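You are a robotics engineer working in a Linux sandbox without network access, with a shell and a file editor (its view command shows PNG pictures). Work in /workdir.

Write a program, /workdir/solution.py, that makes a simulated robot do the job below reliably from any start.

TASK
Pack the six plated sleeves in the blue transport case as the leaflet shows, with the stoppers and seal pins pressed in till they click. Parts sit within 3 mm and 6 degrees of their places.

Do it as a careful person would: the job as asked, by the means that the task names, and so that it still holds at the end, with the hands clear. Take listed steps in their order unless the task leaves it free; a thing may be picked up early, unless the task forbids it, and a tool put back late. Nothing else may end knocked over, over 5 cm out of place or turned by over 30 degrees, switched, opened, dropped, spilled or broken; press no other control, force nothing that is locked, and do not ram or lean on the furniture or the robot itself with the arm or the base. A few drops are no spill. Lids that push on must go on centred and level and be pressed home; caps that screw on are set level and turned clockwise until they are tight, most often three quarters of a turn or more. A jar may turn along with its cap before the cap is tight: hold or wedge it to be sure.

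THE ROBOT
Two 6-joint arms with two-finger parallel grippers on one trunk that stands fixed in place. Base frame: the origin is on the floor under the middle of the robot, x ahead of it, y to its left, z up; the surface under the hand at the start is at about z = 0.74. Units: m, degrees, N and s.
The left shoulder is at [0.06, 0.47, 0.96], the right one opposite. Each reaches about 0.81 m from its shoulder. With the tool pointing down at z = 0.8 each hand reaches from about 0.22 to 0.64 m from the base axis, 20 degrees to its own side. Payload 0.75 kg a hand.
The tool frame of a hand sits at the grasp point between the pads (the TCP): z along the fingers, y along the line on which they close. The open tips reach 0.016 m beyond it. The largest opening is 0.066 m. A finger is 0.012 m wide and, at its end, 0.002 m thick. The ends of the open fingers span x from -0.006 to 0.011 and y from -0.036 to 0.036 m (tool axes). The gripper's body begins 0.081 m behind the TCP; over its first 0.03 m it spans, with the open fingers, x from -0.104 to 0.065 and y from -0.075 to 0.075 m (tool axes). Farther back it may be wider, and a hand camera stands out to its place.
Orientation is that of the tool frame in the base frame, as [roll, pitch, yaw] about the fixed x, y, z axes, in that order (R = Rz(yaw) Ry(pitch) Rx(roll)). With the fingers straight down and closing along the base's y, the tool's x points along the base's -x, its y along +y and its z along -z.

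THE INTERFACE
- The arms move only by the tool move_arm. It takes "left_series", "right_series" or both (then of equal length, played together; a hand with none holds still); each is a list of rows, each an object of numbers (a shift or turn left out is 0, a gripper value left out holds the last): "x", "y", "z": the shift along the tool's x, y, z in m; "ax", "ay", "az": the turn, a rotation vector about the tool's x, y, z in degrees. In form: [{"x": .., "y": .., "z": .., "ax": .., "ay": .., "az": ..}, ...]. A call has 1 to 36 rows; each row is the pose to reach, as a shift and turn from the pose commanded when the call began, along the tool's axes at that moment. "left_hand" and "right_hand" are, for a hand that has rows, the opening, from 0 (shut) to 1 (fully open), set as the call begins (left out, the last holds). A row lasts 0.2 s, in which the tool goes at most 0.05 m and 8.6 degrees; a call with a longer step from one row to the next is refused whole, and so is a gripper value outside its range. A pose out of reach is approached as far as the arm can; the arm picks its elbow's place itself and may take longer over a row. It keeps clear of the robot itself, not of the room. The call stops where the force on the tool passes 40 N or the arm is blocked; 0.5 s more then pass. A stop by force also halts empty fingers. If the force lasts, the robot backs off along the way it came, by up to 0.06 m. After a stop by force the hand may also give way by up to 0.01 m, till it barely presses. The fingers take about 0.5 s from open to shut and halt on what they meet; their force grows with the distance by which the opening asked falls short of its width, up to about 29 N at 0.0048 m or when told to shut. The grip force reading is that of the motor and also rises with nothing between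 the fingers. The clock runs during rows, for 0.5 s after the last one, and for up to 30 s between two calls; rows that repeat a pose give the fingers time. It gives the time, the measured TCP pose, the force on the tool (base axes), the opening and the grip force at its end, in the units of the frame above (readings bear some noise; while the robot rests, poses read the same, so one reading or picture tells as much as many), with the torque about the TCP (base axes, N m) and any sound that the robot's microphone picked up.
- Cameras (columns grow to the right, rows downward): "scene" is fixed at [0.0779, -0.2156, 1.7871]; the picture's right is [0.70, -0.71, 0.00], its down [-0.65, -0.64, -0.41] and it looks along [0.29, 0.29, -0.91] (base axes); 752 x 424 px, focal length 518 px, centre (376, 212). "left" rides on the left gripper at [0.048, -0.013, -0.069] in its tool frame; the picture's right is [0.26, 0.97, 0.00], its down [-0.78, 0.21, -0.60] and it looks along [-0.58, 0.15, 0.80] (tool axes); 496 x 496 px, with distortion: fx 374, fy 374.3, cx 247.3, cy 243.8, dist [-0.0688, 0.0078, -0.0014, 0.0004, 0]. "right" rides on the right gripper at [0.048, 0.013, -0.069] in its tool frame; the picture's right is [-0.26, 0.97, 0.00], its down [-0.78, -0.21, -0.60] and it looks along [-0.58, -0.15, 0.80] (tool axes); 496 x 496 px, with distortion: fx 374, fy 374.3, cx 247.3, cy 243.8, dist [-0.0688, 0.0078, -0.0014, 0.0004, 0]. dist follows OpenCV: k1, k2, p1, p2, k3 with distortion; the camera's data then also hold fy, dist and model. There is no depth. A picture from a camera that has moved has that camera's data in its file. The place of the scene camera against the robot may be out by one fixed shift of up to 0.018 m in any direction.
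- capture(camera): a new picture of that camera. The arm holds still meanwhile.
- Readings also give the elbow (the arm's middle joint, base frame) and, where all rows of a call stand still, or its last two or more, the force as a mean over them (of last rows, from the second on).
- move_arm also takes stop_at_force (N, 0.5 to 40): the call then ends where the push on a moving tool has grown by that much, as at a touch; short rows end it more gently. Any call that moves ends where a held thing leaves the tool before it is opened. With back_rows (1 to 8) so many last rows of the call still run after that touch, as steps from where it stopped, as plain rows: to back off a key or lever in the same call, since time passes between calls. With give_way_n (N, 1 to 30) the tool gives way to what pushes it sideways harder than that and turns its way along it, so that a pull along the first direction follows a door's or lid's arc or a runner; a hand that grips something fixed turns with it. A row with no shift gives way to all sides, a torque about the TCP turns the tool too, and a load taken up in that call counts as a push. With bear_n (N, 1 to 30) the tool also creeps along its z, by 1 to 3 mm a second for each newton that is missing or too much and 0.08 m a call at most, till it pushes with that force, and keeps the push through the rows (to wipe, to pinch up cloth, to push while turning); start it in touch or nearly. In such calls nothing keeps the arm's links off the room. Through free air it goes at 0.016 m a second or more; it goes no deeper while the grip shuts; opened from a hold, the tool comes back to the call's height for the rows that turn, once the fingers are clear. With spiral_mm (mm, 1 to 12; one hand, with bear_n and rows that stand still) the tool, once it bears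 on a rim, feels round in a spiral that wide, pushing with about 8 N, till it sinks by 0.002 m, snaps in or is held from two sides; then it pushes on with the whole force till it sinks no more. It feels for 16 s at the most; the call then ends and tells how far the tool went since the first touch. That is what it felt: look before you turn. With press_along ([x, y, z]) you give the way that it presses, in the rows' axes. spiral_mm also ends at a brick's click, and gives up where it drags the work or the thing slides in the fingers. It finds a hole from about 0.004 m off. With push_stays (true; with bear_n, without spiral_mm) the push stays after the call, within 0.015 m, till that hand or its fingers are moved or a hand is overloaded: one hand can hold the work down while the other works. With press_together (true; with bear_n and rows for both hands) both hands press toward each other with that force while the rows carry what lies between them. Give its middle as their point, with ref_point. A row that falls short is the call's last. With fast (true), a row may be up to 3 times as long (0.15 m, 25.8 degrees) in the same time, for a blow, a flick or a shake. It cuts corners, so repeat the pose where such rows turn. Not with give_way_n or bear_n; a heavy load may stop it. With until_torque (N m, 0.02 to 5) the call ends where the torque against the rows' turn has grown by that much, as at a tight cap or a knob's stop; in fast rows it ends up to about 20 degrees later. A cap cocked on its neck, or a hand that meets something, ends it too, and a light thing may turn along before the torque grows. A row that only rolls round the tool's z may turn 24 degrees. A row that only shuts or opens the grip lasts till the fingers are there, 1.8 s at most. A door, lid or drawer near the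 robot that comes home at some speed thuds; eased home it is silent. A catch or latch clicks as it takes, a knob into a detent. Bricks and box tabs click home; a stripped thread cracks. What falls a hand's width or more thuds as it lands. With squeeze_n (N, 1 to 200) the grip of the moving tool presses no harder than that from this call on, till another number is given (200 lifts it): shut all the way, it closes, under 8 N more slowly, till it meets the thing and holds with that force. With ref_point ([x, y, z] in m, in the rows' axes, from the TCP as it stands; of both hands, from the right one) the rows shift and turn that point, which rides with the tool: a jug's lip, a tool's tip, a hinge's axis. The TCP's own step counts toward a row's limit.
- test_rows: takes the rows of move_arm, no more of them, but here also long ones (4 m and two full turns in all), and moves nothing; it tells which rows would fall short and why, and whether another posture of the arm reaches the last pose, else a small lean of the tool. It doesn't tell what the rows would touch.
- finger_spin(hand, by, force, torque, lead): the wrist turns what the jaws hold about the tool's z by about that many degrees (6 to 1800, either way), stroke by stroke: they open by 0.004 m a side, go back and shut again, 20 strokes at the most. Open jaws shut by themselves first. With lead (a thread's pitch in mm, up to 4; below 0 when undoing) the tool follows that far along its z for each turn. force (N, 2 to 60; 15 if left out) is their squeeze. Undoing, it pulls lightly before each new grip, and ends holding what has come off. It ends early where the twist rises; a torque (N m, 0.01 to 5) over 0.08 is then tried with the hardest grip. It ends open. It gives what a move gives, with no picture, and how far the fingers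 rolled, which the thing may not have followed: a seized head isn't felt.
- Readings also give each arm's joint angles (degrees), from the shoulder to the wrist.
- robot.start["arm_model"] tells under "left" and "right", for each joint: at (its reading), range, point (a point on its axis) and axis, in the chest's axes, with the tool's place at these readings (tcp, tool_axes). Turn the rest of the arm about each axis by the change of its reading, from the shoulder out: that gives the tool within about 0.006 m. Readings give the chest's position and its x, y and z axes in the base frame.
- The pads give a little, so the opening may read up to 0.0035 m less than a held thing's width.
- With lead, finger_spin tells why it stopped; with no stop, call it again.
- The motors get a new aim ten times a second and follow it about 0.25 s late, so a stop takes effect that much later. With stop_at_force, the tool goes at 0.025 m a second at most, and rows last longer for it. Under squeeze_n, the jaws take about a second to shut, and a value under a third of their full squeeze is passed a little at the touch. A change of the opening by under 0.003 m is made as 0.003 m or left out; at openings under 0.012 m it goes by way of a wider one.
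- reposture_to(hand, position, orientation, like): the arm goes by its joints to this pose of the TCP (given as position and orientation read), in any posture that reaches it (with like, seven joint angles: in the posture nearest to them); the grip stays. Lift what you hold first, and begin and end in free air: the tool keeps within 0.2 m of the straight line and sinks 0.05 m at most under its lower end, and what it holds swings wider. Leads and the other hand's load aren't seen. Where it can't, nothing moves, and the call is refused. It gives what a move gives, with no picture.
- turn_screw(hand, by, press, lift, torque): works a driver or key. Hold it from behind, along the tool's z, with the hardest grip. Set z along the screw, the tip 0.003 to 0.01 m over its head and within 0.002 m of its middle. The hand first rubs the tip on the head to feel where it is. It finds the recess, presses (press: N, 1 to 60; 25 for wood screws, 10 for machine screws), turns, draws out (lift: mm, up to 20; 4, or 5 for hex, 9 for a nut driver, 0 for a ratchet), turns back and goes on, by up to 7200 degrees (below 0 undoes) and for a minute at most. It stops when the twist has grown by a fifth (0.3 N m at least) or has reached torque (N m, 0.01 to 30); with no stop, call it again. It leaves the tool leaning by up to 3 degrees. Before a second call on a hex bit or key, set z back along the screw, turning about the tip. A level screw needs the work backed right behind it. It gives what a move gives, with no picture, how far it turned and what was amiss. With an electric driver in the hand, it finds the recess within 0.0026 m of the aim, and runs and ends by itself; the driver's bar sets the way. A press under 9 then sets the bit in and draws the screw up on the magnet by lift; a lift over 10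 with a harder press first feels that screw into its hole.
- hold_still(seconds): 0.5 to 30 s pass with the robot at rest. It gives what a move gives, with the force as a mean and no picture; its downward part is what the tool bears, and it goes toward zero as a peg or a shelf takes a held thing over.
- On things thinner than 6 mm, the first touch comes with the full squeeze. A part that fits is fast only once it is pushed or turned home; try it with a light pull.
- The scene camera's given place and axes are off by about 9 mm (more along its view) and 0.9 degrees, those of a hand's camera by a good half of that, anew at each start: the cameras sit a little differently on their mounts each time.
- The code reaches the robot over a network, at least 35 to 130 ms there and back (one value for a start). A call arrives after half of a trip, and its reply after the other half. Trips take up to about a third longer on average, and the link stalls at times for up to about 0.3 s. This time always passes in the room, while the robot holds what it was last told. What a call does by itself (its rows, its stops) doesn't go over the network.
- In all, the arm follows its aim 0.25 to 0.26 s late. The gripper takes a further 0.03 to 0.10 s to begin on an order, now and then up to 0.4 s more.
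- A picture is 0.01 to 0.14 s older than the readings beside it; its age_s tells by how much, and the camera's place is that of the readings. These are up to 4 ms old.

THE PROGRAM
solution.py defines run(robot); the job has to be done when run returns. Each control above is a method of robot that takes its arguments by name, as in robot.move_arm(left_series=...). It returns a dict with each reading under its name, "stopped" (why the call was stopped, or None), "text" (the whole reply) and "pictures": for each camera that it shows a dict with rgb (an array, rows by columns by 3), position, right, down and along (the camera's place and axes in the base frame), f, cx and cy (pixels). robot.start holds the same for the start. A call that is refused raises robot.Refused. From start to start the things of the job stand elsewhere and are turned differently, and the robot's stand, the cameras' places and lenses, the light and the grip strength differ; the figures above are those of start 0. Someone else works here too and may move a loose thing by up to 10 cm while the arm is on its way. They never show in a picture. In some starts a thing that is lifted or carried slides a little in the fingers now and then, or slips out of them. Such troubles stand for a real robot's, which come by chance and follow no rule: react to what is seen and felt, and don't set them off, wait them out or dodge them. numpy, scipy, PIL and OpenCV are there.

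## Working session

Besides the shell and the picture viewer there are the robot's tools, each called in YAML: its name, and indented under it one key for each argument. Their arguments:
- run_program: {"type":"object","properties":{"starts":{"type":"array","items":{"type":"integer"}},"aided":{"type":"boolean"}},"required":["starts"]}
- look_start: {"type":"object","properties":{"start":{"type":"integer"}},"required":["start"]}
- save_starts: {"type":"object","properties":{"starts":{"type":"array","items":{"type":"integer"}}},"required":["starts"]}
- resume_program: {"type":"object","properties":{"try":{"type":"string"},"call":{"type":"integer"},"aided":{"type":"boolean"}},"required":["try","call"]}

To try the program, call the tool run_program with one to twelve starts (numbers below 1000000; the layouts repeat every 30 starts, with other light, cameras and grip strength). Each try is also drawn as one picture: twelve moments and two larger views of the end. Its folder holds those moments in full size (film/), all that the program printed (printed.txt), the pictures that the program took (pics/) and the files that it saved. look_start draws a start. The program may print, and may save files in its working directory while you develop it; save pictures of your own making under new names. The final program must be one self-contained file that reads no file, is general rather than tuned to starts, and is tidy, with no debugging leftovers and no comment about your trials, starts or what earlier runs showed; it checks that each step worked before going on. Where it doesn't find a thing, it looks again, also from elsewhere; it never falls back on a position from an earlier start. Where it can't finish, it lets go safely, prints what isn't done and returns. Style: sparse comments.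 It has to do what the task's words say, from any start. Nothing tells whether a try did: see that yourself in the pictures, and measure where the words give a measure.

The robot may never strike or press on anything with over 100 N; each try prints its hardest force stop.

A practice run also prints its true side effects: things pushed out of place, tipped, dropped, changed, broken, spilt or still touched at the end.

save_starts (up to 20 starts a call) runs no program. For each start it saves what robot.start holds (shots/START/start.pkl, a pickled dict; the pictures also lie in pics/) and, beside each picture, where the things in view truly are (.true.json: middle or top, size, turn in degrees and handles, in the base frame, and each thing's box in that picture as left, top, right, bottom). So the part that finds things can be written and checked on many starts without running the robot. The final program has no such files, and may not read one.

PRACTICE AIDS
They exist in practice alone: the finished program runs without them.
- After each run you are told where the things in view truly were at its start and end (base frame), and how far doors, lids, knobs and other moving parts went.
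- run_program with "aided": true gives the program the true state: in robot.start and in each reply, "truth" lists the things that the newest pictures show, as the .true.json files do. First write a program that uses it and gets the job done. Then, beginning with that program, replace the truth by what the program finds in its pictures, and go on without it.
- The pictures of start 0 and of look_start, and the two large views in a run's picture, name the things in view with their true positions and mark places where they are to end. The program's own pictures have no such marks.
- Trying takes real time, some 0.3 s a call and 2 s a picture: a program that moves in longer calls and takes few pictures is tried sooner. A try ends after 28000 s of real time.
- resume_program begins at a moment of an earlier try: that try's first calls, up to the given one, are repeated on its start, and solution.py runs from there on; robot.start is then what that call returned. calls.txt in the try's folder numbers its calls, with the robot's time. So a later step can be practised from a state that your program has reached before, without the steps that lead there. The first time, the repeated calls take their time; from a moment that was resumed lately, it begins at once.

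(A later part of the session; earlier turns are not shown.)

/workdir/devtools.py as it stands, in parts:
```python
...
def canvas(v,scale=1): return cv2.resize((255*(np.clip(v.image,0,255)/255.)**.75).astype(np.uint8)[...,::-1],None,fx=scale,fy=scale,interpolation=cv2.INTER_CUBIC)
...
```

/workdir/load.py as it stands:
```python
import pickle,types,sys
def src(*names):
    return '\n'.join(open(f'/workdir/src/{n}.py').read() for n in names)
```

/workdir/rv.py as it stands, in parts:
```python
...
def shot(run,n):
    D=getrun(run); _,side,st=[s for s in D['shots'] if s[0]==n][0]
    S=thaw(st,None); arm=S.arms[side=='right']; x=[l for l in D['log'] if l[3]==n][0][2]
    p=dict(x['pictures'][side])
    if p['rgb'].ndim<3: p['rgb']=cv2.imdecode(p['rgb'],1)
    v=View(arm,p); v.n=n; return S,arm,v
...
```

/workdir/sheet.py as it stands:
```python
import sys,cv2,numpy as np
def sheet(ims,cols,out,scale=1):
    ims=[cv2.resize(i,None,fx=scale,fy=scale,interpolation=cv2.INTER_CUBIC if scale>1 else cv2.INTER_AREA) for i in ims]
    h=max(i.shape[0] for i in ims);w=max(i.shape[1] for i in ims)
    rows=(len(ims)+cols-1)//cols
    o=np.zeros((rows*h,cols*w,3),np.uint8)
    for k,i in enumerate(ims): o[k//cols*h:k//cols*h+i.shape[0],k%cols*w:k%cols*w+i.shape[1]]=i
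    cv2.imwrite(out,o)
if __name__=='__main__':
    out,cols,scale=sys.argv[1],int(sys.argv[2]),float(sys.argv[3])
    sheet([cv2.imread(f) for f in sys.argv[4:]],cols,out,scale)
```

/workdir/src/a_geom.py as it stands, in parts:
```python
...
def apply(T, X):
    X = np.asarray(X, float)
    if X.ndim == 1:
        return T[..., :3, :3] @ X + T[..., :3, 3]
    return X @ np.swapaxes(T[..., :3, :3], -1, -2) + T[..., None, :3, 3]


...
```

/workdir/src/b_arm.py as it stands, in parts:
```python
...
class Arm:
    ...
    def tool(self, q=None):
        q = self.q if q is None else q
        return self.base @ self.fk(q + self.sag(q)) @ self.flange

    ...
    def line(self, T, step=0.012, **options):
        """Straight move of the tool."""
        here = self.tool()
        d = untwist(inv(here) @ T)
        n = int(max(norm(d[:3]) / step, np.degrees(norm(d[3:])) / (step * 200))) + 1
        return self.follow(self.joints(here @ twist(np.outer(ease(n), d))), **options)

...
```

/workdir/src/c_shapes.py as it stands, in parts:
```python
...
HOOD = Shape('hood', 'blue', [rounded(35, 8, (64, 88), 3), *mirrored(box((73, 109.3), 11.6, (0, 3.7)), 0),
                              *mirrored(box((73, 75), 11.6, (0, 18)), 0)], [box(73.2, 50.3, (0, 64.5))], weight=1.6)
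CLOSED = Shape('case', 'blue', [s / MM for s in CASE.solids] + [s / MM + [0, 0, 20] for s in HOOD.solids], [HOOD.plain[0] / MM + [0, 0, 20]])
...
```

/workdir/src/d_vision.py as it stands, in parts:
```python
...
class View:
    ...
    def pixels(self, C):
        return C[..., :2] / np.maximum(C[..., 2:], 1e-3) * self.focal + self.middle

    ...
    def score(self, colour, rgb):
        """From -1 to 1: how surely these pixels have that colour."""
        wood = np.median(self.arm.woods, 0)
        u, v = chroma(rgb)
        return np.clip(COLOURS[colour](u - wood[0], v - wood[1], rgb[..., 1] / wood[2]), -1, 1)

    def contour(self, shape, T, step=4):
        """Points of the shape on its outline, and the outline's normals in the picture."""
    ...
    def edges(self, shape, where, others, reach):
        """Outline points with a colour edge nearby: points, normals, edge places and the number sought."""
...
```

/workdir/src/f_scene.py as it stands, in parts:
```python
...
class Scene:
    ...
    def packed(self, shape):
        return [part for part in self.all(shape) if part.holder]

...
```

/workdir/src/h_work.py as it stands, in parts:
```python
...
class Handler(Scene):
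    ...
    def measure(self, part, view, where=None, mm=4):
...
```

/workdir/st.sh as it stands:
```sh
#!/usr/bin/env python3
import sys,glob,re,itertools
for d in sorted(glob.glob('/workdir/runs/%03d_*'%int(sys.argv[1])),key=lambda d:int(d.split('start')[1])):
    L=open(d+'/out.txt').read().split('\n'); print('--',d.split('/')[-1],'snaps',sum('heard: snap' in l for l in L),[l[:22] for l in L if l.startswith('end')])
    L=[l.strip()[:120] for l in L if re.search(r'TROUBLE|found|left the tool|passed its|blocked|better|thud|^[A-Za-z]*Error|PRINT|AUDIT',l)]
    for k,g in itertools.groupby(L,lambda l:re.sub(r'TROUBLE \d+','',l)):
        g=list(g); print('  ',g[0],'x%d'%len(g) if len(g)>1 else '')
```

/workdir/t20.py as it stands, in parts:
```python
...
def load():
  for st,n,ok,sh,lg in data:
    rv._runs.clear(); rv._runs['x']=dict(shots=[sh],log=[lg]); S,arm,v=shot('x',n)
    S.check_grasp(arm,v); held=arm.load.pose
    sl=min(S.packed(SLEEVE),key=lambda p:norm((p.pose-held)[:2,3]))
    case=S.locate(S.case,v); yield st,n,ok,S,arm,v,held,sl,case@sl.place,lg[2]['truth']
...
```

```bash
cd /workdir && cat src/h_work.py src/i_job.py src/dev.py src/e10.py
```

```text
# ---------------------------------------------------------------- handling parts

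IN_HAND = spread((1.5, 0.4, 1.5), (1.5, 4, 1.5))
ENTRY = {SLEEVE: 0.036, STOPPER: 0.0105, HOOD: 0.058, PIN: 0.015}


def slid(part, where):
    """The pose of a part with the place and heading of a measured pose."""
    moved = where @ inv(part.pose)
    return shift(*apply(moved, part.centre)[:2]) @ turn('z', yaw_of(moved)) @ shift(*-part.centre[:2]) @ part.pose


class Handler(Scene):
    """Takes parts up and puts them down, by sight."""

    def measure(self, part, view, where=None, mm=4):
        where, shape, others = part.pose if where is None else where, part.shape, self.others(part)
        spun = 0.01 if shape in SMALL and lean_of(where) < 20 else 3
        lean = 1.2 if shape in DIVIDERS else 0.4
        if shape is SLEEVE and part.holder:
            shape = BORE
        elif shape is CASE and self.packed(HOOD):
            shape, others = CLOSED, self.others(part, *self.packed(HOOD))
        fit = Fit(shape, where, [view], others, shift(*apply(where, shape.centre)),
                  spread((mm, mm, 1.5), (lean, lean, spun)), (24, 12, 6, 3, 3)[mm < 4:], spread(0, 0))
        dbg('   measure', view.n, shape.name, fit.hits, fit.sought, pr(twist(fit.change)), 'sd', np.sqrt(np.diag(fit.doubt))[:3] * 1e3)
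        return fit

    def locate(self, part, view):
        """The pose of a part as this view has it, so that the arm's errors there cancel."""
        if view is None:
            return part.pose
        where = self.locate(part.holder, view) @ part.place if part.holder else part.pose
        fit = self.measure(part, view, where)
        if fit.sought > 24 and fit.share < 0.35:
            raise Lost(part)
        if fit.hits < 14 or fit.share < 0.5:
            return where
        part.pose = slid(part, fit.pose)
        return fit.pose

    def check_grasp(self, arm, view):
        part, frame = arm.load, arm.tool() @ shift(*TIP)
        same, near, far = (Fit(part.shape, part.pose, [view], self.others(part), frame, IN_HAND * scale, reaches, spread(0, 0))
                           for scale, reaches in ((0.05, (4, 3)), (1, (16, 8, 4, 3)), (9, (40, 24, 12, 6, 3))))
        best = same
        for fit, least in ((near, 2), (far, 7)):
            if fit.hits - 0.3 * fit.sought > best.hits - 0.22 * best.sought + least:
                best = fit
        dbg('   in hand', view.n, part.shape.name, [(f.hits, f.sought) for f in (same, near, far)], pr(twist(best.change)), 'w', arm.width)
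        if best.hits > 20:
            arm.grasp, part.pose = inv(arm.tool()) @ best.pose, best.pose

    def look_at(self, arm, part, near, width=None):
        """Goes to where a part shows well, with the hand turned much as at a given pose."""
        tilt, azimuth = grid((0, -12, -24, 12), (0, -20, 20))
        turns = turn('z', azimuth) @ near @ turn('y', -tilt)
        T, shares, d = self.vantages(arm, part, turns, 0.13 + part.shape.radius * np.array([0.6, 1.2]), width or arm.width)
        if not len(T):
            return None
        away = np.degrees(norm(untwist(inv(T) @ near)[:, 3:], axis=1))
        self.travel(arm, T[np.argmax(shares - d - away / 150)], width)
        return self.see(arm)

    def take(self, move):
        arm, part, grips = move.arm, move.part, GRIPS[move.part.shape]
        self.locate(part, self.look_at(arm, part, part.pose @ move.grasp, grips.opening))
        above = apply(part.pose, part.shape.corners)[:, 2].max() - apply(part.pose @ move.grasp, TIP)[2] + 0.016
        self.travel(arm, shift(z=above) @ part.pose @ move.grasp, grips.opening)
        T = self.locate(part, self.see(arm)) @ move.grasp
        arm.settle(shift(z=above - 0.007) @ T, TIP, (1.2, 1.2, 2.5), 1.2, 4)
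        arm.line(shift(z=0.001) @ T, 0.006)
        if arm.height(T, TIP) > 0.007:
            raise Lost(part)
        arm.settle(T, TIP, (0.8, 0.8, 1), 1, 5)
        arm.grip(0)
        dbg('   gripped', arm.width, pr(inv(T @ shift(*TIP)) @ arm.tool() @ shift(*TIP)), 'q', arm.q)
        if abs(arm.width - grips.width) > 0.004 or arm.width < SHUT:
            arm.grip(grips.opening)
            raise Lost(part)
        # The pads centre the part between them and square it up; the rest of the offset stays.
        offset = untwist(shift(*-TIP) @ inv(arm.tool()) @ T @ shift(*TIP)) * [1, 0, 1, 0, 1, 0]
        arm.grasp = shift(*TIP) @ twist(offset) @ shift(*-TIP) @ inv(move.grasp)
        arm.load, arm.choice, part.holder = part, move.choice, None
        arm.line(shift(z=0.03) @ arm.tool(), 0.006)
        self.check_grasp(arm, self.see(arm))

    def line_up(self, move, offset, guide=None):
        """Holds the load at an offset from its target; gives the target as this arm sees it on the guiding part."""
        arm, target = move.arm, move.target
        seat, planned = guide and inv(guide.pose) @ target, target @ move.grasp
        self.travel(arm, target @ offset @ inv(arm.grasp))
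        for _ in range(3):
            view = self.see(arm)
            self.check_grasp(arm, view)
            if guide:
                target = self.locate(guide, view) @ seat
                move.target = guide.pose @ seat
            if move.part.shape in SMALL:
                target = target @ turn('z', yaw_of(inv(target) @ planned @ arm.grasp))
            off = untwist(inv(target @ offset) @ arm.load.pose)
            dbg('   off', pr(twist(off)))
            if norm(off[:2]) < 0.003 and norm(off[3:]) < 0.04:
                break
            self.hold_at(arm, target @ offset, tries=3)
        return target

    @staticmethod
    def hold_at(arm, where, **options):
        arm.settle(where @ inv(arm.grasp), arm.grasp[:3, 3], **options)

    @staticmethod
    def bring(arm, where, **options):
        arm.line(where @ inv(arm.grasp), 0.005, **options)
        dbg('    bring', pr(inv(where) @ arm.tool() @ arm.grasp), 'Fz', arm.force[2])

    @staticmethod
    def lower(arm, where):
        return arm.lower(where @ inv(arm.grasp), arm.grasp[:3, 3])

    @staticmethod
    def release(arm, holder=None):
        part, arm.load = arm.load, None
        part.holder = holder
        part.pose = arm.tool() @ arm.grasp
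        arm.grip(GRIPS[part.shape].loose)
        arm.line(shift(z=0.035) @ arm.tool(), 0.006, learn=False)

    def set_down(self, move):
        arm = move.arm
        target = self.line_up(move, inv(move.target) @ shift(z=0.016) @ move.target)
        self.bring(arm, shift(z=0.005) @ target)
        self.hold_at(arm, shift(z=0.004) @ target, mm=(1.5, 1.5, 2), degrees=1.2, tries=4)
        left = self.lower(arm, target)
        if left > 0.005 + 0.1 * move.part.shape.radius:
            raise Trouble(f'something lies under the {move.part.shape.name}')
        if left > 0.003:
            self.bring(arm, target, learn=False)
        self.release(arm)
        move.part.pose = target

    def slot_in(self, move):
        """A divider goes in with one corner first, which then feels for the wall."""
        arm, half = move.arm, move.part.shape.corners[:, 0].max()
        side = -np.sign((move.target @ inv(arm.grasp) @ arm.mount - move.target)[:3, 3] @ move.target[:3, 0])

        def leaning(inward, z, rise=0.007):
            return shift(side * (half - inward), 0, z) @ turn('y', side * np.degrees(rise / 2 / half)) @ shift(-side * half)

        target = self.line_up(move, leaning(0.0025, 0.048), self.case)
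        self.hold_at(arm, target @ leaning(0.0025, 0.04), degrees=0.6)
        self.bring(arm, target @ leaning(0.0025, 0.0335), wiggle=False)
        self.bring(arm, target @ leaning(-0.0015, 0.033), learn=False, wiggle=False)
        self.bring(arm, target @ leaning(-0.002, 0.031, 0), learn=False, wiggle=False)
        if self.lower(arm, target @ leaning(-0.0015, -0.001, 0)) > 0.004:
            raise Trouble(f'the {move.part.shape.name} does not slide in')

    def stand_in(self, move):
        arm = move.arm
        target = self.line_up(move, shift(z=ENTRY[SLEEVE] + 0.013), self.case)
        self.hold_at(arm, shift(z=ENTRY[SLEEVE] + 0.005) @ target, mm=(0.8, 0.8, 2))
        if self.lower(arm, shift(z=ENTRY[SLEEVE] - 0.006) @ target) > 0.003:
            raise Trouble('the sleeve does not enter its cell')
        self.bring(arm, shift(z=0.005) @ target)
        if arm.height(target @ inv(arm.grasp), arm.grasp[:3, 3]) > 0.011:
            raise Trouble('something lies in the cell')
        self.hold_at(arm, shift(z=0.002) @ target)

    def press_in(self, move):
        """After each miss it looks again and aims a little aside, since the parts are too light to feel along."""
        arm, part = move.arm, move.part
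        inside, pitch = (0.005, 0.0005) if part.shape is STOPPER else (0.013, 0.0011)
        guide = self.case if part.shape is PIN else min(self.packed(SLEEVE), key=lambda s: norm((s.pose - move.target)[:2, 3]))
        for k in 5 * (part.failures % 3) + np.arange(5):
            target = self.line_up(move, shift(z=ENTRY[part.shape] + 0.013), guide)
            # A push drifts away from the shoulder.
            inward = apply(turn('z', self.facing(arm, target[:3, 3])), [-0.0005, 0, 0])
            target = shift(*inward + apply(turn('z', 137.5 * k), [pitch * np.sqrt(k), 0, 0])) @ target
            self.hold_at(arm, shift(z=ENTRY[part.shape] + 0.003) @ target)
            left = self.lower(arm, shift(z=0.002) @ target) + 0.002
            dbg('   HOP', part.shape.name, k, '%.1f' % (left * 1e3))
            if left < inside and arm.press(arm.grasp[:3, 3], left + 0.005):
                return self.centre(arm) if part.shape is STOPPER else None
        raise Trouble(f'the {part.shape.name} does not click in')

    def centre(self, arm):
        """Lifts a sleeve a little by its stopper and sets it in the middle of its cell."""
        view = self.see(arm)
        self.check_grasp(arm, view)
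        case, held = self.locate(self.case, view), arm.load.pose
        seat = min((case @ seat for seat in seats(STOPPER)), key=lambda seat: norm((seat - held)[:3, 3]))
        dbg('   centre', (held - seat)[:3, 3] * 1e3)
        if norm((held - seat)[:2, 3]) > 0.0009:
            target = shift(*seat[:2, 3], held[2, 3]) @ turn('z', yaw_of(held))
            self.bring(arm, shift(z=0.006) @ target, learn=False)
            self.hold_at(arm, shift(z=0.002) @ target)

    def cover(self, move):
        arm = move.arm
        target = self.line_up(move, shift(z=ENTRY[HOOD] + 0.013))
        self.hold_at(arm, shift(z=ENTRY[HOOD] + 0.004) @ target, mm=(1, 1, 2))
        if self.lower(arm, shift(z=0.027) @ target) < 0.004:
            self.hold_at(arm, shift(z=0.025) @ target, degrees=(0.6, 0.6, 0.35))
            if self.lower(arm, shift(z=-0.001) @ target) < 0.005:
                return
        raise Trouble('the hood does not slide on')


# ---------------------------------------------------------------- the job

class Packer(Handler):
    def open_seats(self, shape):
        places = [part.place for part in self.packed(shape)]
        wanted = [shift(z=PLUGGED) @ part.place for part in self.packed(SLEEVE)] if shape is STOPPER else seats(shape)
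        return [seat for seat in wanted if all(norm((seat - place)[:2, 3]) > 0.015 for place in places)]

    def seek(self, shape, point):
        """Looks for a part near a point, then all over the table."""
        area = Part(Shape('area', None, [box(100, 100, (0, 30))]), on_table(*point[:2]))
        arm = min(self.arms, key=lambda arm: norm(arm.shoulder - point))
        known = len(self.all(shape))
        for swing in (None, 0, 30):
            self.discover(shape, list(self.tour(arm, area, 3, (0.28, 0.33))) if swing is None else self.overview(swing))
            if len(self.all(shape)) > known:
                dbg('   found', shape.name, self.parts[-1].centre, 'moved', (self.parts[-1].centre - point) * 1e3, lean_of(self.parts[-1].pose))
                return
        raise SystemError(f'the {shape.name} is nowhere to be seen')

    def stages(self, where, without=()):
        """Each step to come, with its goals and its terrain, were the case at a pose."""
        inside = [Part(CASE, where)]
        for k, shape in enumerate(ORDER):
            goals = [where @ seat for seat in seats(shape)]
            if len(self.packed(shape)) < len(goals):
                around = [part for part in self.others(self.case, *without) if not part.holder and part.shape not in ORDER[:k + 1]]
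                yield shape, goals, Terrain([STAND] + around + inside)
            inside += [Part(shape, goal) for goal in goals]

    def efforts(self, shape, poses, terrain, width):
        return np.array([holds(arm, shape, poses, terrain, width)[0] for arm in self.arms])

    def workload(self, where, covered=()):
        """How awkward the rest of the job is with the case at a pose, and which parts it would cover or shut in."""
        total, blocked = 0, list(covered)
        for shape, goals, terrain in self.stages(where, covered):
            grips, waiting = GRIPS[shape], [part for part in self.loose(shape) if part not in covered]
            costs = self.efforts(shape, goals, terrain, grips.loose) + grips.cost
            if waiting:
                picks = self.efforts(shape, [part.pose for part in waiting], terrain, grips.opening)
                if shape in DIVIDERS and np.isfinite(picks.max(1)).any():
                    costs += picks.max(1, keepdims=True)
                blocked += [part for part, cost in zip(waiting, picks.min((0, 2))) if shape in SMALL and cost > 5]
            total += costs.min((0, 2)).max() * (2 if shape in (STOPPER, PIN) else 1)
        return total + 1.3 * CARRY * len(blocked), blocked

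    def best_place(self):
        """Where the case is best packed, and the small parts that have to make way."""
        limit, blocked = self.workload(self.case.pose)
        best, limit = (self.case.pose, blocked), limit - 1.5 * CARRY
        dbg('  workload', limit + 1.5 * CARRY, [p.shape.name for p in blocked])
        if limit < 6 or self.packed(LONG):
            return best
        x, y, yaw = grid(np.arange(0.4, 0.55, 0.015), np.arange(-0.18, 0.19, 0.02), range(30, 151, 15))
        T, points = on_table(x, y, yaw, 0.002), skin(CASE, 0.012)
        small = [part for shape in SMALL for part in self.loose(shape)]
        keep = self.terrain(self.case, *small).room(T, points) > 2
        T, x, y, yaw = T[keep], x[keep], y[keep], yaw[keep]
        hit = np.array([Terrain([part]).room(T, points) < 3 for part in small]).T
        rank = 1.3 * CARRY * hit.sum(1) + ((x - 0.4) / 0.06) ** 2 + (y / 0.12) ** 2 + ((yaw - 90) / 50) ** 2
        for i in np.argsort(rank)[:30]:
            where, aside = shift(z=-0.002) @ T[i], (y[i] / 0.12) ** 2
            if 1.3 * CARRY * hit[i].sum() + aside + 5 < limit:
                cost, blocked = self.workload(where, [part for part, h in zip(small, hit[i]) if h])
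                if cost + aside < limit and plan(self.arms, self.case, [where], self.terrain(self.case, *blocked)):
                    best, limit = (where, blocked), cost + aside
        dbg('  better', best[0][:2, 3], yaw_of(best[0]), [p.shape.name for p in best[1]], limit)
        return best

    def handy_spots(self, part, where):
        """Free spots from which a part will be easy to pack, with the case at a pose."""
        shape, grips = part.shape, GRIPS[part.shape]
        zone = Terrain([Part(Shape('zone', None, [box(135, 75, (0, 50))]), where)])
        spots = free_spots(shape, self.terrain(part), 100, zone)
        for goals, terrain in (stage[1:] for stage in self.stages(where) if stage[0] is shape and spots):
            costs = self.efforts(shape, spots, terrain, grips.opening)
            costs += np.minimum(self.efforts(shape, goals, terrain, grips.loose).min(1, keepdims=True) + grips.cost, 8)
            spots = [spots[i] for i in np.argsort(costs.min((0, 2)))[:25]]
        return spots

    def carry(self, part, goals):
        """Brings a part to one of some spots on the table."""
        while True:
            move = plan(self.arms, part, goals, self.terrain(part))
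            if move is None:
                raise Trouble(f'no way to move the {part.shape.name}')
            if not move.arm.load:
                self.take(move)
                continue
            self.set_down(move)
            if move.goal is not None:
                return

    def make_room(self):
        where, blocked = self.best_place()
        for part in blocked:
            spots = self.handy_spots(part, where)
            if spots and plan(self.arms, part, spots, self.terrain(part)):
                self.carry(part, spots)
        if norm(where - self.case.pose) > 0.01:
            self.carry(self.case, [where])
            arm = next(arm for arm in self.arms if not arm.parked)
            self.locate(self.case, self.look_at(arm, self.case, arm.tool()))

    def inspect(self, part, view):
        """Measures where a part has come to sit in the case."""
        case = self.locate(self.case, view)
        part.place = shift(*part.place[:2, 3], seats(part.shape)[0][2, 3]) @ turn('z', yaw_of(part.place))
        fit = self.measure(part, view, case @ part.place)
        if fit.sought > 24 and fit.share < 0.35:
            raise Lost(part)
        if fit.hits > 20 and fit.share > 0.5:
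            seen = inv(case) @ fit.pose
            dbg('   SEAT', pr(seen))
            part.place = shift(*seen[:2, 3], part.place[2, 3]) @ turn('z', yaw_of(seen))
        for sleeve in self.packed(SLEEVE) if part.shape is STOPPER else ():
            if norm((sleeve.place - part.place)[:2, 3]) < 0.015:
                sleeve.place = shift(z=-PLUGGED) @ part.place

    def advance(self, shape):
        """Takes up the next part of a shape, or puts the one in hand where it goes."""
        goals = [self.case.pose @ seat for seat in self.open_seats(shape)]
        held = [arm.load for arm in self.arms if arm.load]
        if held and held[0].shape is not shape:
            return self.carry(held[0], self.handy_spots(held[0], self.case.pose))
        moves = [plan(self.arms, part, goals, self.terrain(part)) for part in held or self.loose(shape)]
        move = min((move for move in moves if move), key=lambda move: move.cost, default=None)
        if move is None:
            raise SystemError(f'no way to pack the {shape.name}')
        dbg('  ', move.arm.side, move.part.centre, 'goal', move.goal, 'cost %.1f' % move.cost, 'grasp', pr(move.grasp @ shift(*TIP))[:3], 'tilt %.0f' % (180 - lean_of(move.grasp)))
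        try:
            if not held:
                if shape is HOOD and move.goal is not None:
                    self.travel(move.arm, shift(z=ENTRY[HOOD]) @ move.target @ move.grasp, OPENING)
                    self.locate(self.case, self.see(move.arm))
                self.take(move)
            elif move.goal is None:
                self.set_down(move)
            else:
                {LONG: self.slot_in, SHORT: self.slot_in, SLEEVE: self.stand_in, STOPPER: self.press_in,
                 HOOD: self.cover, PIN: self.press_in}[shape](move)
                self.release(move.arm, self.case)
                self.inspect(move.part, self.see(move.arm))
                truth(self, shape.name)
        except Trouble:
            move.part.failures += 1
            raise

    def recover(self, trouble):
        dbg('TROUBLE', self.robot.n, trouble)
        for arm in self.arms:
            if not arm.parked:
                if not arm.load:
                    arm.grip(max(arm.width, 0.013))
                arm.line(shift(z=0.04) @ arm.tool(), 0.006, learn=False)
        if isinstance(trouble, Lost):
            part = trouble.part
            self.parts.remove(part)
            mark(self, 'lost')
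            self.seek(part.shape, part.centre)
            if part is self.case:
                part.pose = self.parts.pop().pose
                self.parts.append(part)

    def pack(self):
        troubles, prepared = [], None
        while True:
            shape = next((shape for shape in ORDER if len(self.packed(shape)) < len(seats(shape))), None)
            if shape is None:
                return
            mark(self, shape.name)
            try:
                if troubles:
                    self.recover(troubles.pop())
                elif prepared is not shape and not any(arm.load for arm in self.arms):
                    self.make_room()
                    prepared = shape
                else:
                    self.advance(shape)
            except Trouble as trouble:
                troubles.append(trouble)
                self.case.failures += 1
                if self.case.failures > 14:
                    raise SystemError('too many troubles')

import builtins, pickle, time, traceback, io, base64
def dbg(*a):
    with open('out.txt','a') as f: builtins.print(*a,file=f)
np.set_printoptions(precision=2,suppress=True,linewidth=220)
SHAPES={s.name:s for s in(CASE,LONG,SHORT,SLEEVE,STOPPER,HOOD,PIN,RACK,BLOCK,LEAFLET)}
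class Recorder:
    def __init__(s,r,n=0): s.r=r; s.start=r.start; s.Refused=r.Refused; s.log=[('start',{},r.start,'')]; s.tag=''; s.n=n; s.marks={}; s.shots=[]; s.t0=time.time()
    def __getattr__(s,n):
        def f(**k):
            x=getattr(s.r,n)(**k); s.n+=1; s.log.append((n,k,small(x),s.n)); s.now=x.get('time_s') or vars(s).get('now')
            if n=='move_arm':
                odd=[l for l in x['text'].split('\n') if 'reach' in l or not l.startswith(('left','right','chest','time_s','stop'))]
                if x['stopped'] or odd: dbg('   [call %d]'%s.n,x['stopped'],str(odd)[:300])
            return x
        return f
def small(x):
    x=dict(x); x['pictures']={c:dict(p,rgb=cv2.imencode('.jpg',p['rgb'],[1,97,cv2.IMWRITE_JPEG_SAMPLING_FACTOR,cv2.IMWRITE_JPEG_SAMPLING_FACTOR_444])[1]) for c,p in (x.get('pictures') or {}).items()}
    return x
def freeze(o):
    def conv(x):
        if isinstance(x,Shape): return ('S',x.name)
        if isinstance(x,Recorder): return ('R',)
        if isinstance(x,(Part,Arm)):
            k=id(x)
            if k not in table: table[k]=None; table[k]=(type(x).__name__,{a:conv(None if a=='patches' else b) for a,b in vars(x).items()})
            return ('O',k)
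        if isinstance(x,np.ndarray): return ('A',x.tolist())
        if isinstance(x,(list,tuple)): return ('L',[conv(y) for y in x])
        if isinstance(x,dict): return ('D',[(conv(a),conv(b)) for a,b in x.items()])
        return ('V',x.item() if isinstance(x,np.generic) else x)
    table={}; return conv(dict(vars(o))),table
def thaw(data,robot):
    top,table=data; made={}
    def conv(x):
        t=x[0]
        if t=='S': return SHAPES[x[1]]
        if t=='R': return robot
        if t=='O':
            if x[1] not in made:
                c,d=table[x[1]]; made[x[1]]=o=object.__new__(globals()[c]); o.__dict__.update({a:conv(b) for a,b in d.items()})
            return made[x[1]]
        if t=='A': return np.array(x[1])
        if t=='L': return [conv(y) for y in x[1]]
        if t=='D': return {conv(a):conv(b) for a,b in x[1]}
        return x[1]
    o=object.__new__(Packer); o.__dict__.update(conv(top)); return o
def mark(S,text=''):
    S.robot.marks[S.robot.n]=freeze(S); dbg('== call',S.robot.n,'t',vars(S.robot).get('now'),'real %.0f'%(time.time()-S.robot.t0),text)
_see=Scene.see
def see(S,arm,*a,**k):
    v=_see(S,arm,*a,**k); v.n=S.robot.n
    S.robot.shots.append((S.robot.n,arm.side,freeze(S)) if UNSEEN not in S.parts else (S.robot.n,arm.side,None)); return v
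Scene.see=see
def truth(S,*names):
    T=S.robot.capture(camera='scene').get('truth') or []
    T=T['things'] if isinstance(T,dict) else T
    c=[t for t in T if 'case' in t['name']]
    for t in T:
        if c and any(n in t['name'] for n in names):
            d=apply(turn('z',-c[0]['yaw']),np.array(t['centre'])-c[0]['centre'])*1e3
            if abs(d[:2]).max()<130: dbg('   TRUE',t['name'],d,t['yaw']-c[0]['yaw'],t['foot_top_z'])
def run(robot):
    r=Recorder(robot,RESUME[0] if RESUME else 0)
    try:
        if RESUME: S=thaw(pickle.loads(base64.b64decode(RESUME[1])),r)
        else: S=Packer(r)
        main(S)
    except Exception:
        dbg(traceback.format_exc()); builtins.print(traceback.format_exc().splitlines()[-1])
    finally:
def describe(S):
    for a in S.arms:
        c=a.calibration; d=untwist(a.mount)
        dbg(a.side,'off',c[:6],'mount',d[:3]*1e3,np.degrees(d[3:]),'n',sum(s[0] is a for s in S.sightings))
    dbg('  '.join('%s(%.0f %.0f %.0f y%.0f)'%(p.shape.name,*p.centre*1e3,yaw_of(p.pose)) for p in S.parts))
def pr(T): x=untwist(T); return np.r_[x[:3]*1e3,np.degrees(x[3:])].round(1)
def main(S):
    if not RESUME: S.survey(); describe(S)
    S.pack()
    for a in S.arms: S.park(a)
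    mark(S,'end')
```

```bash
cd /workdir && cat rv.py map.py t22.py mkscenes.py ed.py src/e11.py src/e12.py; ls runs | tail -20; du -sh runs; df -h /workdir | tail -1; nproc; free -m
```

```text
# rv.py run cols scale call...  : overlay of believed state on the pictures
from devtools import *
import glob,sys
exec('\n'.join(open(f).read() for f in sorted(glob.glob('/workdir/src/[a-z]_*.py'))+['/workdir/src/dev.py']))
Scene.see=_see
def dbg(*a): print(*a)
_runs={}
def rundir(run):
    a,*b=str(run).split('_'); return glob.glob('/workdir/runs/%03d_*%s'%(int(a),'start'+b[0] if b else ''))[0]
def getrun(run):
    if run not in _runs:
        _runs.clear(); _runs[run]=pickle.load(open(rundir(run)+'/log.pkl','rb'))
    return _runs[run]
def shot(run,n):
    D=getrun(run); _,side,st=[s for s in D['shots'] if s[0]==n][0]
    S=thaw(st,None); arm=S.arms[side=='right']; x=[l for l in D['log'] if l[3]==n][0][2]
    p=dict(x['pictures'][side])
    if p['rgb'].ndim<3: p['rgb']=cv2.imdecode(p['rgb'],1)
    v=View(arm,p); v.n=n; return S,arm,v
def draw(run,n,scale=1,raw=False):
    S,arm,v=shot(run,n)
    P=[p for p in S.others() if p.shape is not LEAFLET and apply(v.from_world,p.centre)[2]>0 and norm(p.centre-v.pose[:3,3])<.45]
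    im=canvas(v,scale) if raw else overlay(v,P,scale); cv2.putText(im,str(n),(5,20),0,.7,(0,255,0),2); return im
if __name__=='__main__':
    run,cols,scale=sys.argv[1],int(sys.argv[2]),float(sys.argv[3])
    sheet([draw(run,abs(int(n)),1,int(n)<0) for n in sys.argv[4:]],cols,'v/a.png',scale)
# top view of a scene
from rv import *
def topview(S,scale=1100,text=''):
    im=np.full((int(.7*scale),int(1.3*scale),3),235,np.uint8)
    uv=lambda P:np.c_[(.65-P[:,1])*scale,(.88-P[:,0])*scale].astype(np.int32)
    for x in np.arange(.2,.9,.1): cv2.line(im,*map(tuple,uv(np.array([[x,.65],[x,-.65]])).tolist()),(205,205,205)); cv2.putText(im,'%.1f'%x,(0,int((.88-x)*scale)),0,.4,(0,0,0))
    for y in np.arange(-.6,.61,.1): cv2.line(im,*map(tuple,uv(np.array([[.18,y],[.88,y]])).tolist()),(205,205,205)); cv2.putText(im,'%.1f'%y,(int((.65-y)*scale),im.shape[0]-3),0,.4,(0,0,0))
    col={'blue':(200,80,30),'gold':(0,170,210),'green':(40,160,40),'red':(30,30,220),'brown':(40,70,120),'white':(120,120,120)}
    for p in S.others():
        for s in p.shape.solids+p.shape.plain: cv2.polylines(im,[cv2.convexHull(uv(apply(p.pose,s)))],True,col[p.shape.colour],1)
    cv2.putText(im,text,(40,20),0,.7,(0,0,0),2); return im
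def last(run): M=getrun(run)['marks']; return thaw(M[max(M)],None)
if __name__=='__main__':
    sheet([topview(last(r),700,r) for r in sys.argv[1:]],2,'v/a.png',1)
from map import *
import rv,mkscenes
S=last('23_7'); arms=S.arms
for a in arms: a.calibrate(np.zeros(21))
for s in range(30):
    P,T=mkscenes.layout(s,vars(rv)); out=[]
    for p in P:
        if p.shape in(HOOD,LONG,SHORT,CASE,SLEEVE,STOPPER):
            ter=Terrain([STAND]+[q for q in P if q is not p and (q.shape not in ORDER or p.shape is CASE or ORDER.index(q.shape)>ORDER.index(p.shape))])
            sk=np.arange(-60,61,5)*(p.shape not in SMALL); c=p.centre
            if p.shape in SMALL: sk=sk[:1]
            st=shift(*c)@turn('z',sk)@shift(*-c)@p.pose
            cost=np.min([(holds(a,p.shape,st,ter,GRIPS[p.shape].opening)[0]+GRIPS[p.shape].cost).min(1) for a in arms],0)
            c0=cost[sk==0][0]
            if c0>5: out.append('%s(%.2f %.2f %d) %.1f %s'%(p.shape.name,*c[:2],yaw_of(p.pose),c0,[(int(k),round(float(x),1)) for k,x in sorted(zip(sk,cost),key=lambda z:abs(z[0])) if x<99][:6]))
    if out: print(s,*out,sep='\n   ')
# offline layouts from the truth files (pins / block / leaflet are guessed)
from lay import things
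import numpy as np
def layout(s,g):
    T=things(s); P=[]; Part,on_table=g['Part'],g['on_table']; rng=np.random.default_rng(s)
    M={'transport case':'CASE','long divider':'LONG','short divider':'SHORT','plated sleeve':'SLEEVE','green stopper':'STOPPER','clear hood':'HOOD'}
    for t in T:
        if t['name'] in M and abs(t['centre'][1])<.68: P.append(Part(g[M[t['name']]],on_table(*t['centre'][:2],t['yaw'] if 'sleeve' not in t['name'] and 'stop' not in t['name'] else 0,t['foot_top_z'][0]-.74)))
    return P,T
if __name__=='__main__':
    for s in range(30): print(s,[(t['name'],t['centre'][:2],t['yaw']) for t in things(s) if t['name'] not in('transport case','long divider','short divider','plated sleeve','green stopper','clear hood')])
def sub(p,*pairs):
    s=open(p).read()
    for a,b in pairs:
        assert a in s,(p,a); s=s.replace(a,b)
    open(p,'w').write(s)
def main(S):
    rng=np.random.default_rng(0); S.parts=[]
    for A in S.arms: S.park(A)
    A=S.arms[1]; base=np.array([45,38.,70,-2,44,3]); A.follow([A.q+(base-A.q)*k for k in ease(20)])
    c0=base+A.droop(base); E=np.eye(6)
    def up(c,mm): return A.ik(shift(z=mm*MM)@A.fk(c))
    def rep(c):
        A.command=c; A.sync()
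    V={'none':lambda c:A.send([c,c,c]),'j6':lambda c:A.send([c+1.2*E[5],c,c]),'j2':lambda c:A.send([c-.25*E[1],c,c]),'j2x2':lambda c:A.send([c-.2*E[1],c+.2*E[1],c-.2*E[1],c,c]),
       'z2':lambda c:A.send([up(c,2),c,c]),'j2big':lambda c:A.send([c-.6*E[1],c,c]),'rep':rep}
    for name,f in V.items():
        for step in (0,.25):
            e=[];d=[];p=[]
            for k in range(10):
                c=c0+step*rng.uniform(-1,1,6)*[0,0,0,1,1,1]; f(c); e.append(A.q-c); d.append(c-c0); p.append((apply(A.fk(A.q),TIP)-apply(A.fk(c),TIP))*1e3)
            e,d,p=map(np.array,(e,d,p)); dbg('%-6s'%name,step,'sd',e.std(0),'tip',p.std(0),'gain',(1+((e-e.mean(0))*(d-d.mean(0))).sum(0)/(d.var(0)*10+1e-9))[3:] if step else '',S.robot.now)
def rel(S,arm):
    x=S.robot.capture(camera=arm.side); T=x['truth']; mid=apply(arm.tool()@arm.grasp,STOPPER.centre)
    st=min([t for t in T if 'stopper' in t['name']],key=lambda t:norm(np.array(t['centre'])-mid))
    sl=min([t for t in T if 'sleeve' in t['name']],key=lambda t:norm(np.array(t['centre'])-mid))
    dbg('  REL',S.robot.n,(np.array(st['centre'])-sl['centre'])*1e3,st['foot_top_z'],st['tilt'],'sleeve',sl['centre'],sl['tilt'])
def main(S):
    arm=[a for a in S.arms if a.load][0]; part=arm.load
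    goals=[S.case.pose@s for s in S.open_seats(STOPPER)]
    move=plan(S.arms,part,goals,S.terrain(part))
    target=S.line_up(move,shift(z=.0235))
    for r,a in [(0,0)]+[(1.6,a) for a in range(0,360,60)]+[(3,a) for a in range(0,360,60)]:
        aimed=shift(*apply(turn('z',a),[r*MM,0,0]))@target
        dbg('TRY',(aimed-target)[:2,3]*1e3)
        S.hold_at(arm,shift(z=.0135)@aimed)
        S.lower(arm,shift(z=.002)@aimed); rel(S,arm)
        S.bring(arm,shift(z=.02)@aimed,learn=False)
    aimed=shift(.002,.002)@target
    S.hold_at(arm,shift(z=.0135)@aimed); rel(S,arm)
    down=arm.fk(arm.command)[:3,:3].T@[0,0,-1]
    x=S.robot.move_arm(**{arm.side+'_series':[{}]*3},bear_n=22,spiral_mm=5,press_along=down.tolist())
    arm.note(x); dbg(x['text']); dbg(pr(inv(target)@arm.tool()@arm.grasp)); rel(S,arm)
020_start0
020_start1
020_start2
020_start3
020_start4
020_start8
021_start0
021_start1
021_start2
021_start3
021_start4
021_start8
022_start4
023_start11
023_start12
023_start2
023_start4
023_start5
023_start7
023_start9
2.4G	runs
/dev/vda        252G  3.9G   78G   5% /
2
               total        used        free      shared  buff/cache   available
Mem:            3984         326        3416          13         474        3657
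Swap:              0           0           0
```

```bash
cd /workdir && ./st.sh 23; tail -40 runs/023_start2/out.txt | cut -c1-200; python3 rv.py 23_2 2 1.3 817 824 -817 -824
```

```text
-- 023_start2 snaps 7 ['end real 1772 cpu 52 [']
   better [0.45 0.1 ] 105.00000000000001 [] 7.779941177630713 
   TROUBLE 824 lost sight of the case 
   [call 855] None ['heard: thud, thud'] 
   SystemError: the case is nowhere to be seen 
-- 023_start4 snaps 8 ['end real 1630 cpu 46 [']
   better [0.45 0.02] 90.0 ['seal pin'] 15.95790013872042 
   TROUBLE 195 the long divider does not slide in 
-- 023_start5 snaps 8 ['end real 1581 cpu 45 [']
   better [0.48 0.04] 59.99999999999999 [] 12.673537621074292 
-- 023_start7 snaps 6 ['end real 1199 cpu 34 [']
   SystemError: no way to pack the hood 
-- 023_start9 snaps 6 ['end real 1102 cpu 31 [']
   SystemError: no way to pack the hood 
-- 023_start11 snaps 8 ['end real 1617 cpu 47 [']
   better [0.43 0.02] 105.00000000000001 [] 11.836205491138152 
-- 023_start12 snaps 7 ['end real 1476 cpu 50 [']
   better [0.5  0.13] 89.22569246492972 ['seal pin', 'seal pin'] 12.291707899675778 
   SystemError: no way to pack the seal pin 
   measure 803 seal pin 63 63 [ 1.9  3.5 -0.2 -0.   0.   0.3] sd [0.2  0.13 0.94]
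   measure 805 seal pin 68 68 [-0.2  0.3 -0.3  0.1  0.  -0.1] sd [0.22 0.14 0.85]
    settle 3 [ 0.07  1.12 -1.1   0.66  1.04  0.27]
    settle 2 [-0.63  0.38 -0.29  0.5   0.05 -0.18]
   gripped 0.0165 [-0.4  0.2 -0.7  0.4 -0.4 -0.1] q [35.91 55.66 68.51 38.28 74.12 58.21]
   in hand 814 seal pin [(50, 59), (54, 61), (56, 60)] [-0.   0.   0.1 -0.1  0.4  0.1] w 0.0165
== call 814 t 1401.5 real 1538 seal pin
   right [ 0.37 -0.07  0.78] goal 0 cost 5.8 grasp [ 1.1  0.  24. ] tilt 50
   in hand 817 seal pin [(43, 61), (48, 60), (52, 61)] [-0.1  0.   0.  -0.   0.1  0.1] w 0.0165
   measure 817 case 63 146 [ 1.3  0.7  0.5 -0.   0.1  0.9] sd [0.37 0.46 0.43]
   off [-1.1 -1.8 -3.3 -0.   0.4 -0.1]
    settle 2 [ 0.3   0.25 -0.14  0.9   0.03  0.17]
    lower [ 0.37  1.57 14.81] Fz 2.9
    lower [ 0.3   1.54 13.32] Fz 5.7
    lower [ 0.53  1.64 13.33] Fz 5.8
   HOP seal pin 0 15.3
   in hand 824 seal pin [(43, 61), (46, 59), (50, 61)] [-0.   0.   0.1 -0.   0.1  0. ] w 0.0165
   measure 824 case 40 124 [ 1.1  1.1  0.3 -0.1  0.1  1.1] sd [1.   2.18 1.18]
== call 824 t 1420.2 real 1575 seal pin
TROUBLE 824 lost sight of the case
== call 825 t 1423.6 real 1581 lost
   [call 855] None ['heard: thud, thud']
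Traceback (most recent call last):
  File "solution.py", line 1644, in run
    main(S)
    ~~~~^^^
  File "solution.py", line 1657, in main
    S.pack()
    ~~~~~~^^
  File "solution.py", line 1566, in pack
    self.recover(troubles.pop())
    ~~~~~~~~~~~~^^^^^^^^^^^^^^^^
  File "solution.py", line 1552, in recover
    self.seek(part.shape, part.centre)
    ~~~~~~~~~^^^^^^^^^^^^^^^^^^^^^^^^^
  File "solution.py", line 1410, in seek
    raise SystemError(f'the {shape.name} is nowhere to be seen')
SystemError: the case is nowhere to be seen

end real 1772 cpu 52 ['VmHWM:\t  349336 kB\n']
```

View /workdir/start0/pics/000_scene.png

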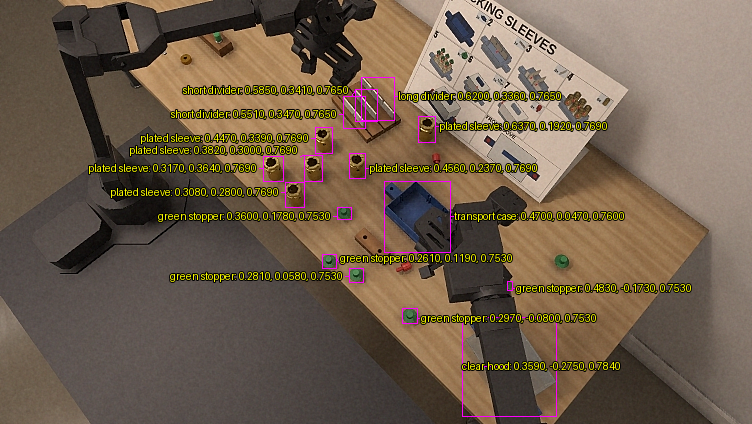

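View /workdir/v/a.png

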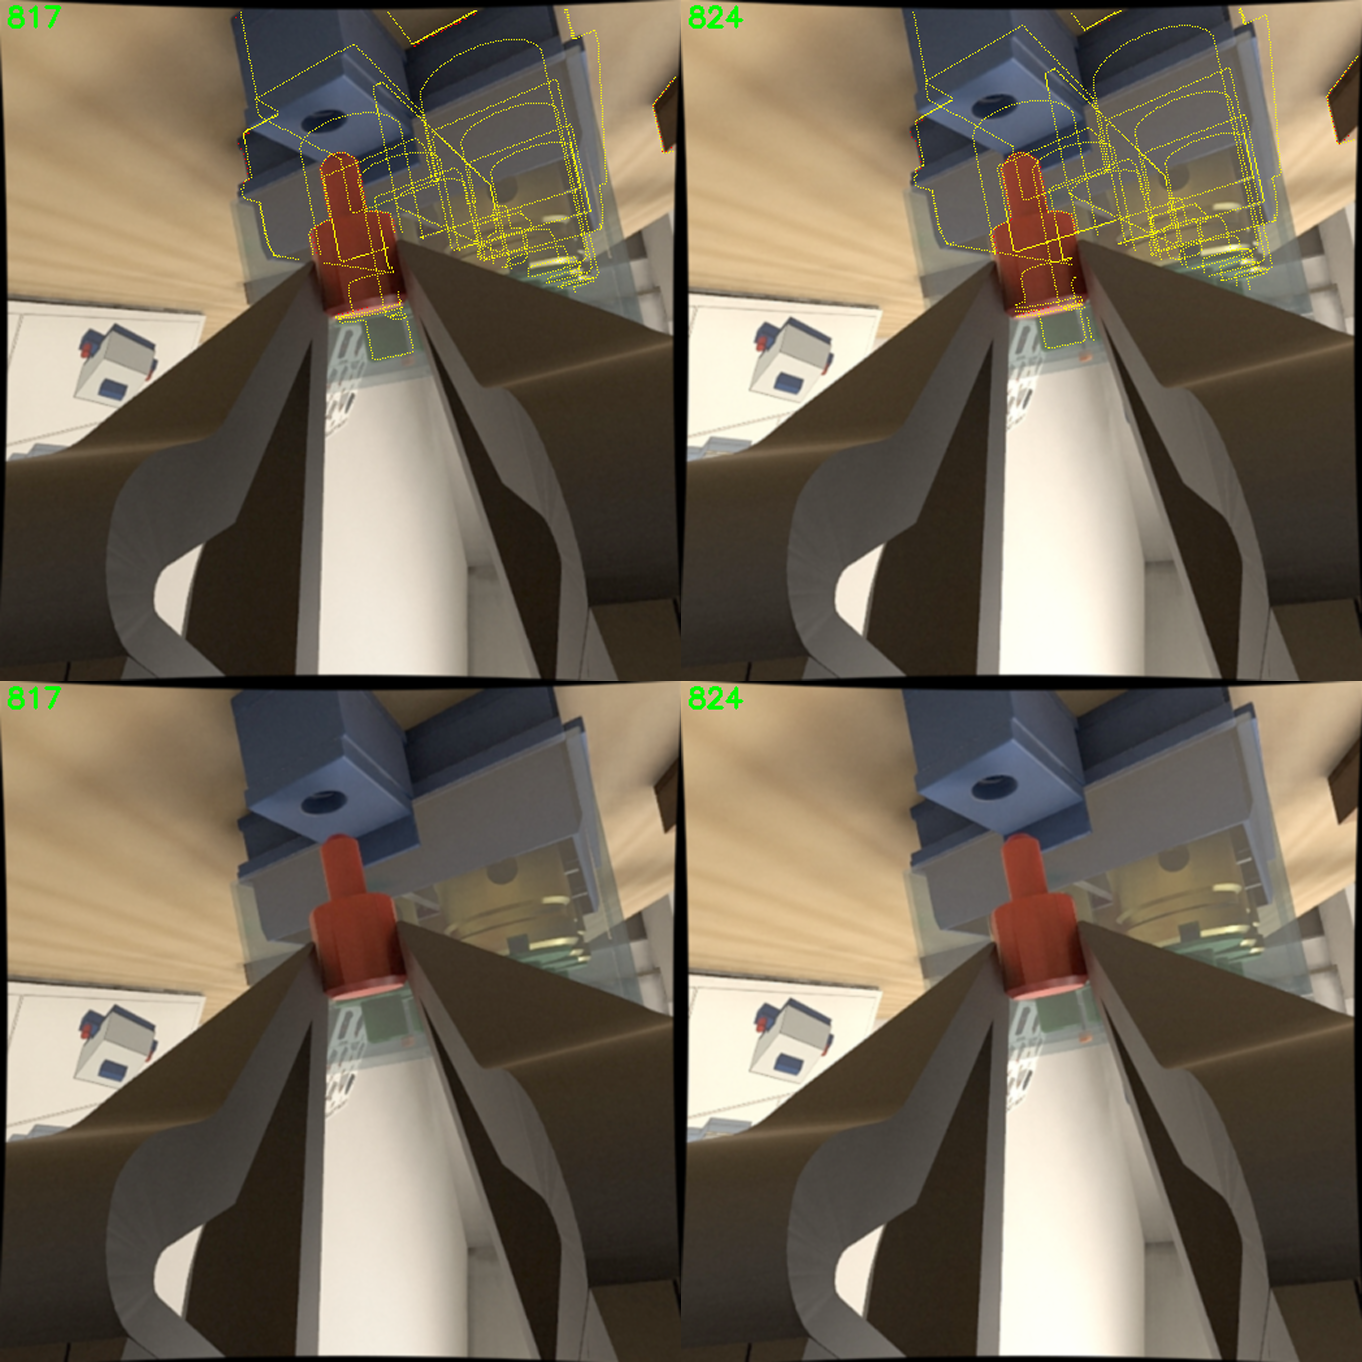

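```bash
cd /workdir && cat devtools.py | head -60; cat > t23.py <<'E'
from rv import *
ims=[]
for run,n in [('23_2',817),('23_2',824)]:
    S,arm,v=shot(run,n); part=S.case
    if arm.load: arm.load.pose=arm.tool()@arm.grasp
    others=S.others(part,*S.packed(HOOD))
    fit=S.measure(part,v)
    for W,reach in ((part.pose,24),(fit.pose,3)):
        im=canvas(v,1)
        X,N=v.contour(CLOSED,v.from_world@W)
        for p in v.pixels(apply(v.from_world@W,X)): cv2.circle(im,tuple(np.round(p).astype(int).tolist()),0,(0,255,255))
        X,N,e,s=v.edges(CLOSED,W,others,reach); uv=v.pixels(apply(v.from_world@W,X))
        for p,nn,ee in zip(uv,N,e):
            q=p+nn*(ee-nn@p); cv2.line(im,tuple(np.round(p).astype(int).tolist()),tuple(np.round(q).astype(int).tolist()),(0,0,255))
        ims.append(im[:300,100:])
    sc=v.score('blue',v.image); ims.append(cv2.cvtColor(((sc+1)*127).astype(np.uint8),cv2.COLOR_GRAY2BGR)[:300,100:])
sheet(ims,3,'v/a.png',1.5)
E
python3 t23.py
```

```text
from load import *
from sheet import sheet
import cv2,numpy as np
np.set_printoptions(precision=2,suppress=True,linewidth=200)
def canvas(v,scale=1): return cv2.resize((255*(np.clip(v.image,0,255)/255.)**.75).astype(np.uint8)[...,::-1],None,fx=scale,fy=scale,interpolation=cv2.INTER_CUBIC)
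def dots(im,uv,col,scale=1,r=0):
    for p in (uv+.5)*scale-.5: cv2.circle(im,tuple(np.round(p).astype(int).tolist()),r,col,-1)
def overlay(v,parts,scale=1,edges=True,im=None):
    im=canvas(v,scale) if im is None else im
    for p in parts:
        T=v.from_world@p.pose; X,N=v.contour(p.shape,T,2); pr=lambda X:v.pixels(X@T[:3,:3].T+T[:3,3])
        dots(im,pr(X),(0,255,255),scale)
        if edges:
            X,N,e,n=v.edges(p.shape,p.pose,[o for o in parts if o is not p],3); uv=pr(X); dots(im,uv+N*(e-(N*uv).sum(1))[:,None],(0,0,255),scale,int(scale>1))
    return im
from scipy.optimize import least_squares
def sdist(v,solids,T,pts):
    out=np.full(len(pts),1e9)
    for s in solids:
        C=s@T[:3,:3].T+T[:3,3]
        if C[:,2].min()<.008: continue
        uv=v.pixels(C); i=cv2.convexHull(uv.astype(np.float32),returnPoints=False)[:,0]; j=np.roll(i,-1)
        d=uv[j]-uv[i]; n=d[:,::-1]*[1,-1]/(np.linalg.norm(d,axis=1)[:,None]+1e-9); n*=np.sign((n*(uv[i]-uv[i].mean(0))).sum())
        out=np.minimum(out,(pts@n.T-(n*uv[i]).sum(1)).max(1))
    return out
def fitdims(make,P0,sig,reaches=(8,4,3),f=.6):
    """make(P)-> list of (view, shape, pose, others)"""
    P0=np.array(P0,float);P=P0.copy();sig=np.array(sig,float)
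    for reach in reaches:
        pts=[]
        for v,s,T,o in make(P):
            X,N,e,n=v.edges(s,T,o,reach); W=v.from_world@T; uv=v.pixels(X@W[:3,:3].T+W[:3,3]); pts.append(uv+N*(e-(N*uv).sum(1))[:,None])
        def res(z):
            r=np.concatenate([sdist(v,s.solids,v.from_world@T,p) for (v,s,T,o),p in zip(make(P0+z*sig),pts) if len(p)]); sc=max(f,reach/5)
            return np.r_[r/(1+(r/sc)**2)**.35/sc*.5,z]
        def jac(z):
            r=res(z); return np.array([(res(z+e*.02)-r)/.02 for e in np.eye(len(z))]).T
        s=least_squares(res,(P-P0)/sig,jac,max_nfev=6); P=P0+s.x*sig
    print('n',len(s.fun),'med px',np.median(abs(s.fun))*2*f)
    return P
def fitfree(make,P0,sig,views,poses,twist,rounds=4,reach=3):
    """shape params with a free pose per view"""
    P0=np.array(P0,float);P=P0.copy();sig=np.array(sig,float)
    for rnd in range(rounds):
        s=make(P); ds=[make(P+np.eye(len(P))[k]*.05) for k in range(len(P))]
        Hs=np.diag(1/sig**2); gs=(P-P0)/sig**2; med=[];back=[]
        for k,v in enumerate(views):
            X,N,e,n=v.edges(s,poses[k],[],reach); W=v.from_world@poses[k]; uv=v.pixels(X@W[:3,:3].T+W[:3,3]); p=uv+N*(e-(N*uv).sum(1))[:,None]
            if len(p)<30: back.append(None); continue
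            r=sdist(v,s.solids,W,p); w=.3/(.4**2+r**2); med.append(np.median(abs(r)))
            Jp=np.array([sdist(v,d.solids,W,p)-r for d in ds]).T/.05; Jt=np.array([sdist(v,s.solids,W@twist(e*5e-5),p)-r for e in np.eye(6)]).T/5e-5
            A=np.linalg.inv(Jt.T@(Jt*w[:,None])+np.eye(6)*1e3)@(Jt.T*w); back.append((A@r,A@Jp)); Jq=Jp-Jt@(A@Jp)
            Hs+=Jq.T@(Jq*w[:,None]); gs+=Jq.T@(w*r)
        d=-np.linalg.solve(Hs,gs); P+=d
        for k,b in enumerate(back):
            if b: poses[k]=poses[k]@twist(-b[0]-b[1]@d)
        print('med',np.mean(med).round(3))
    return P
class Lite:
    def __init__(s,solids,colour): s.solids=[x*.001 for x in solids]; s.planes=[]; s.colour=colour
   measure 817 case 77 146 [ 1.4  0.7  0.5 -0.1  0.1  0.9] sd [0.34 0.47 0.43]
   measure 824 case 43 123 [ 1.5  1.4  0.3 -0.1  0.1  0.9] sd [0.96 2.11 1.15]
```

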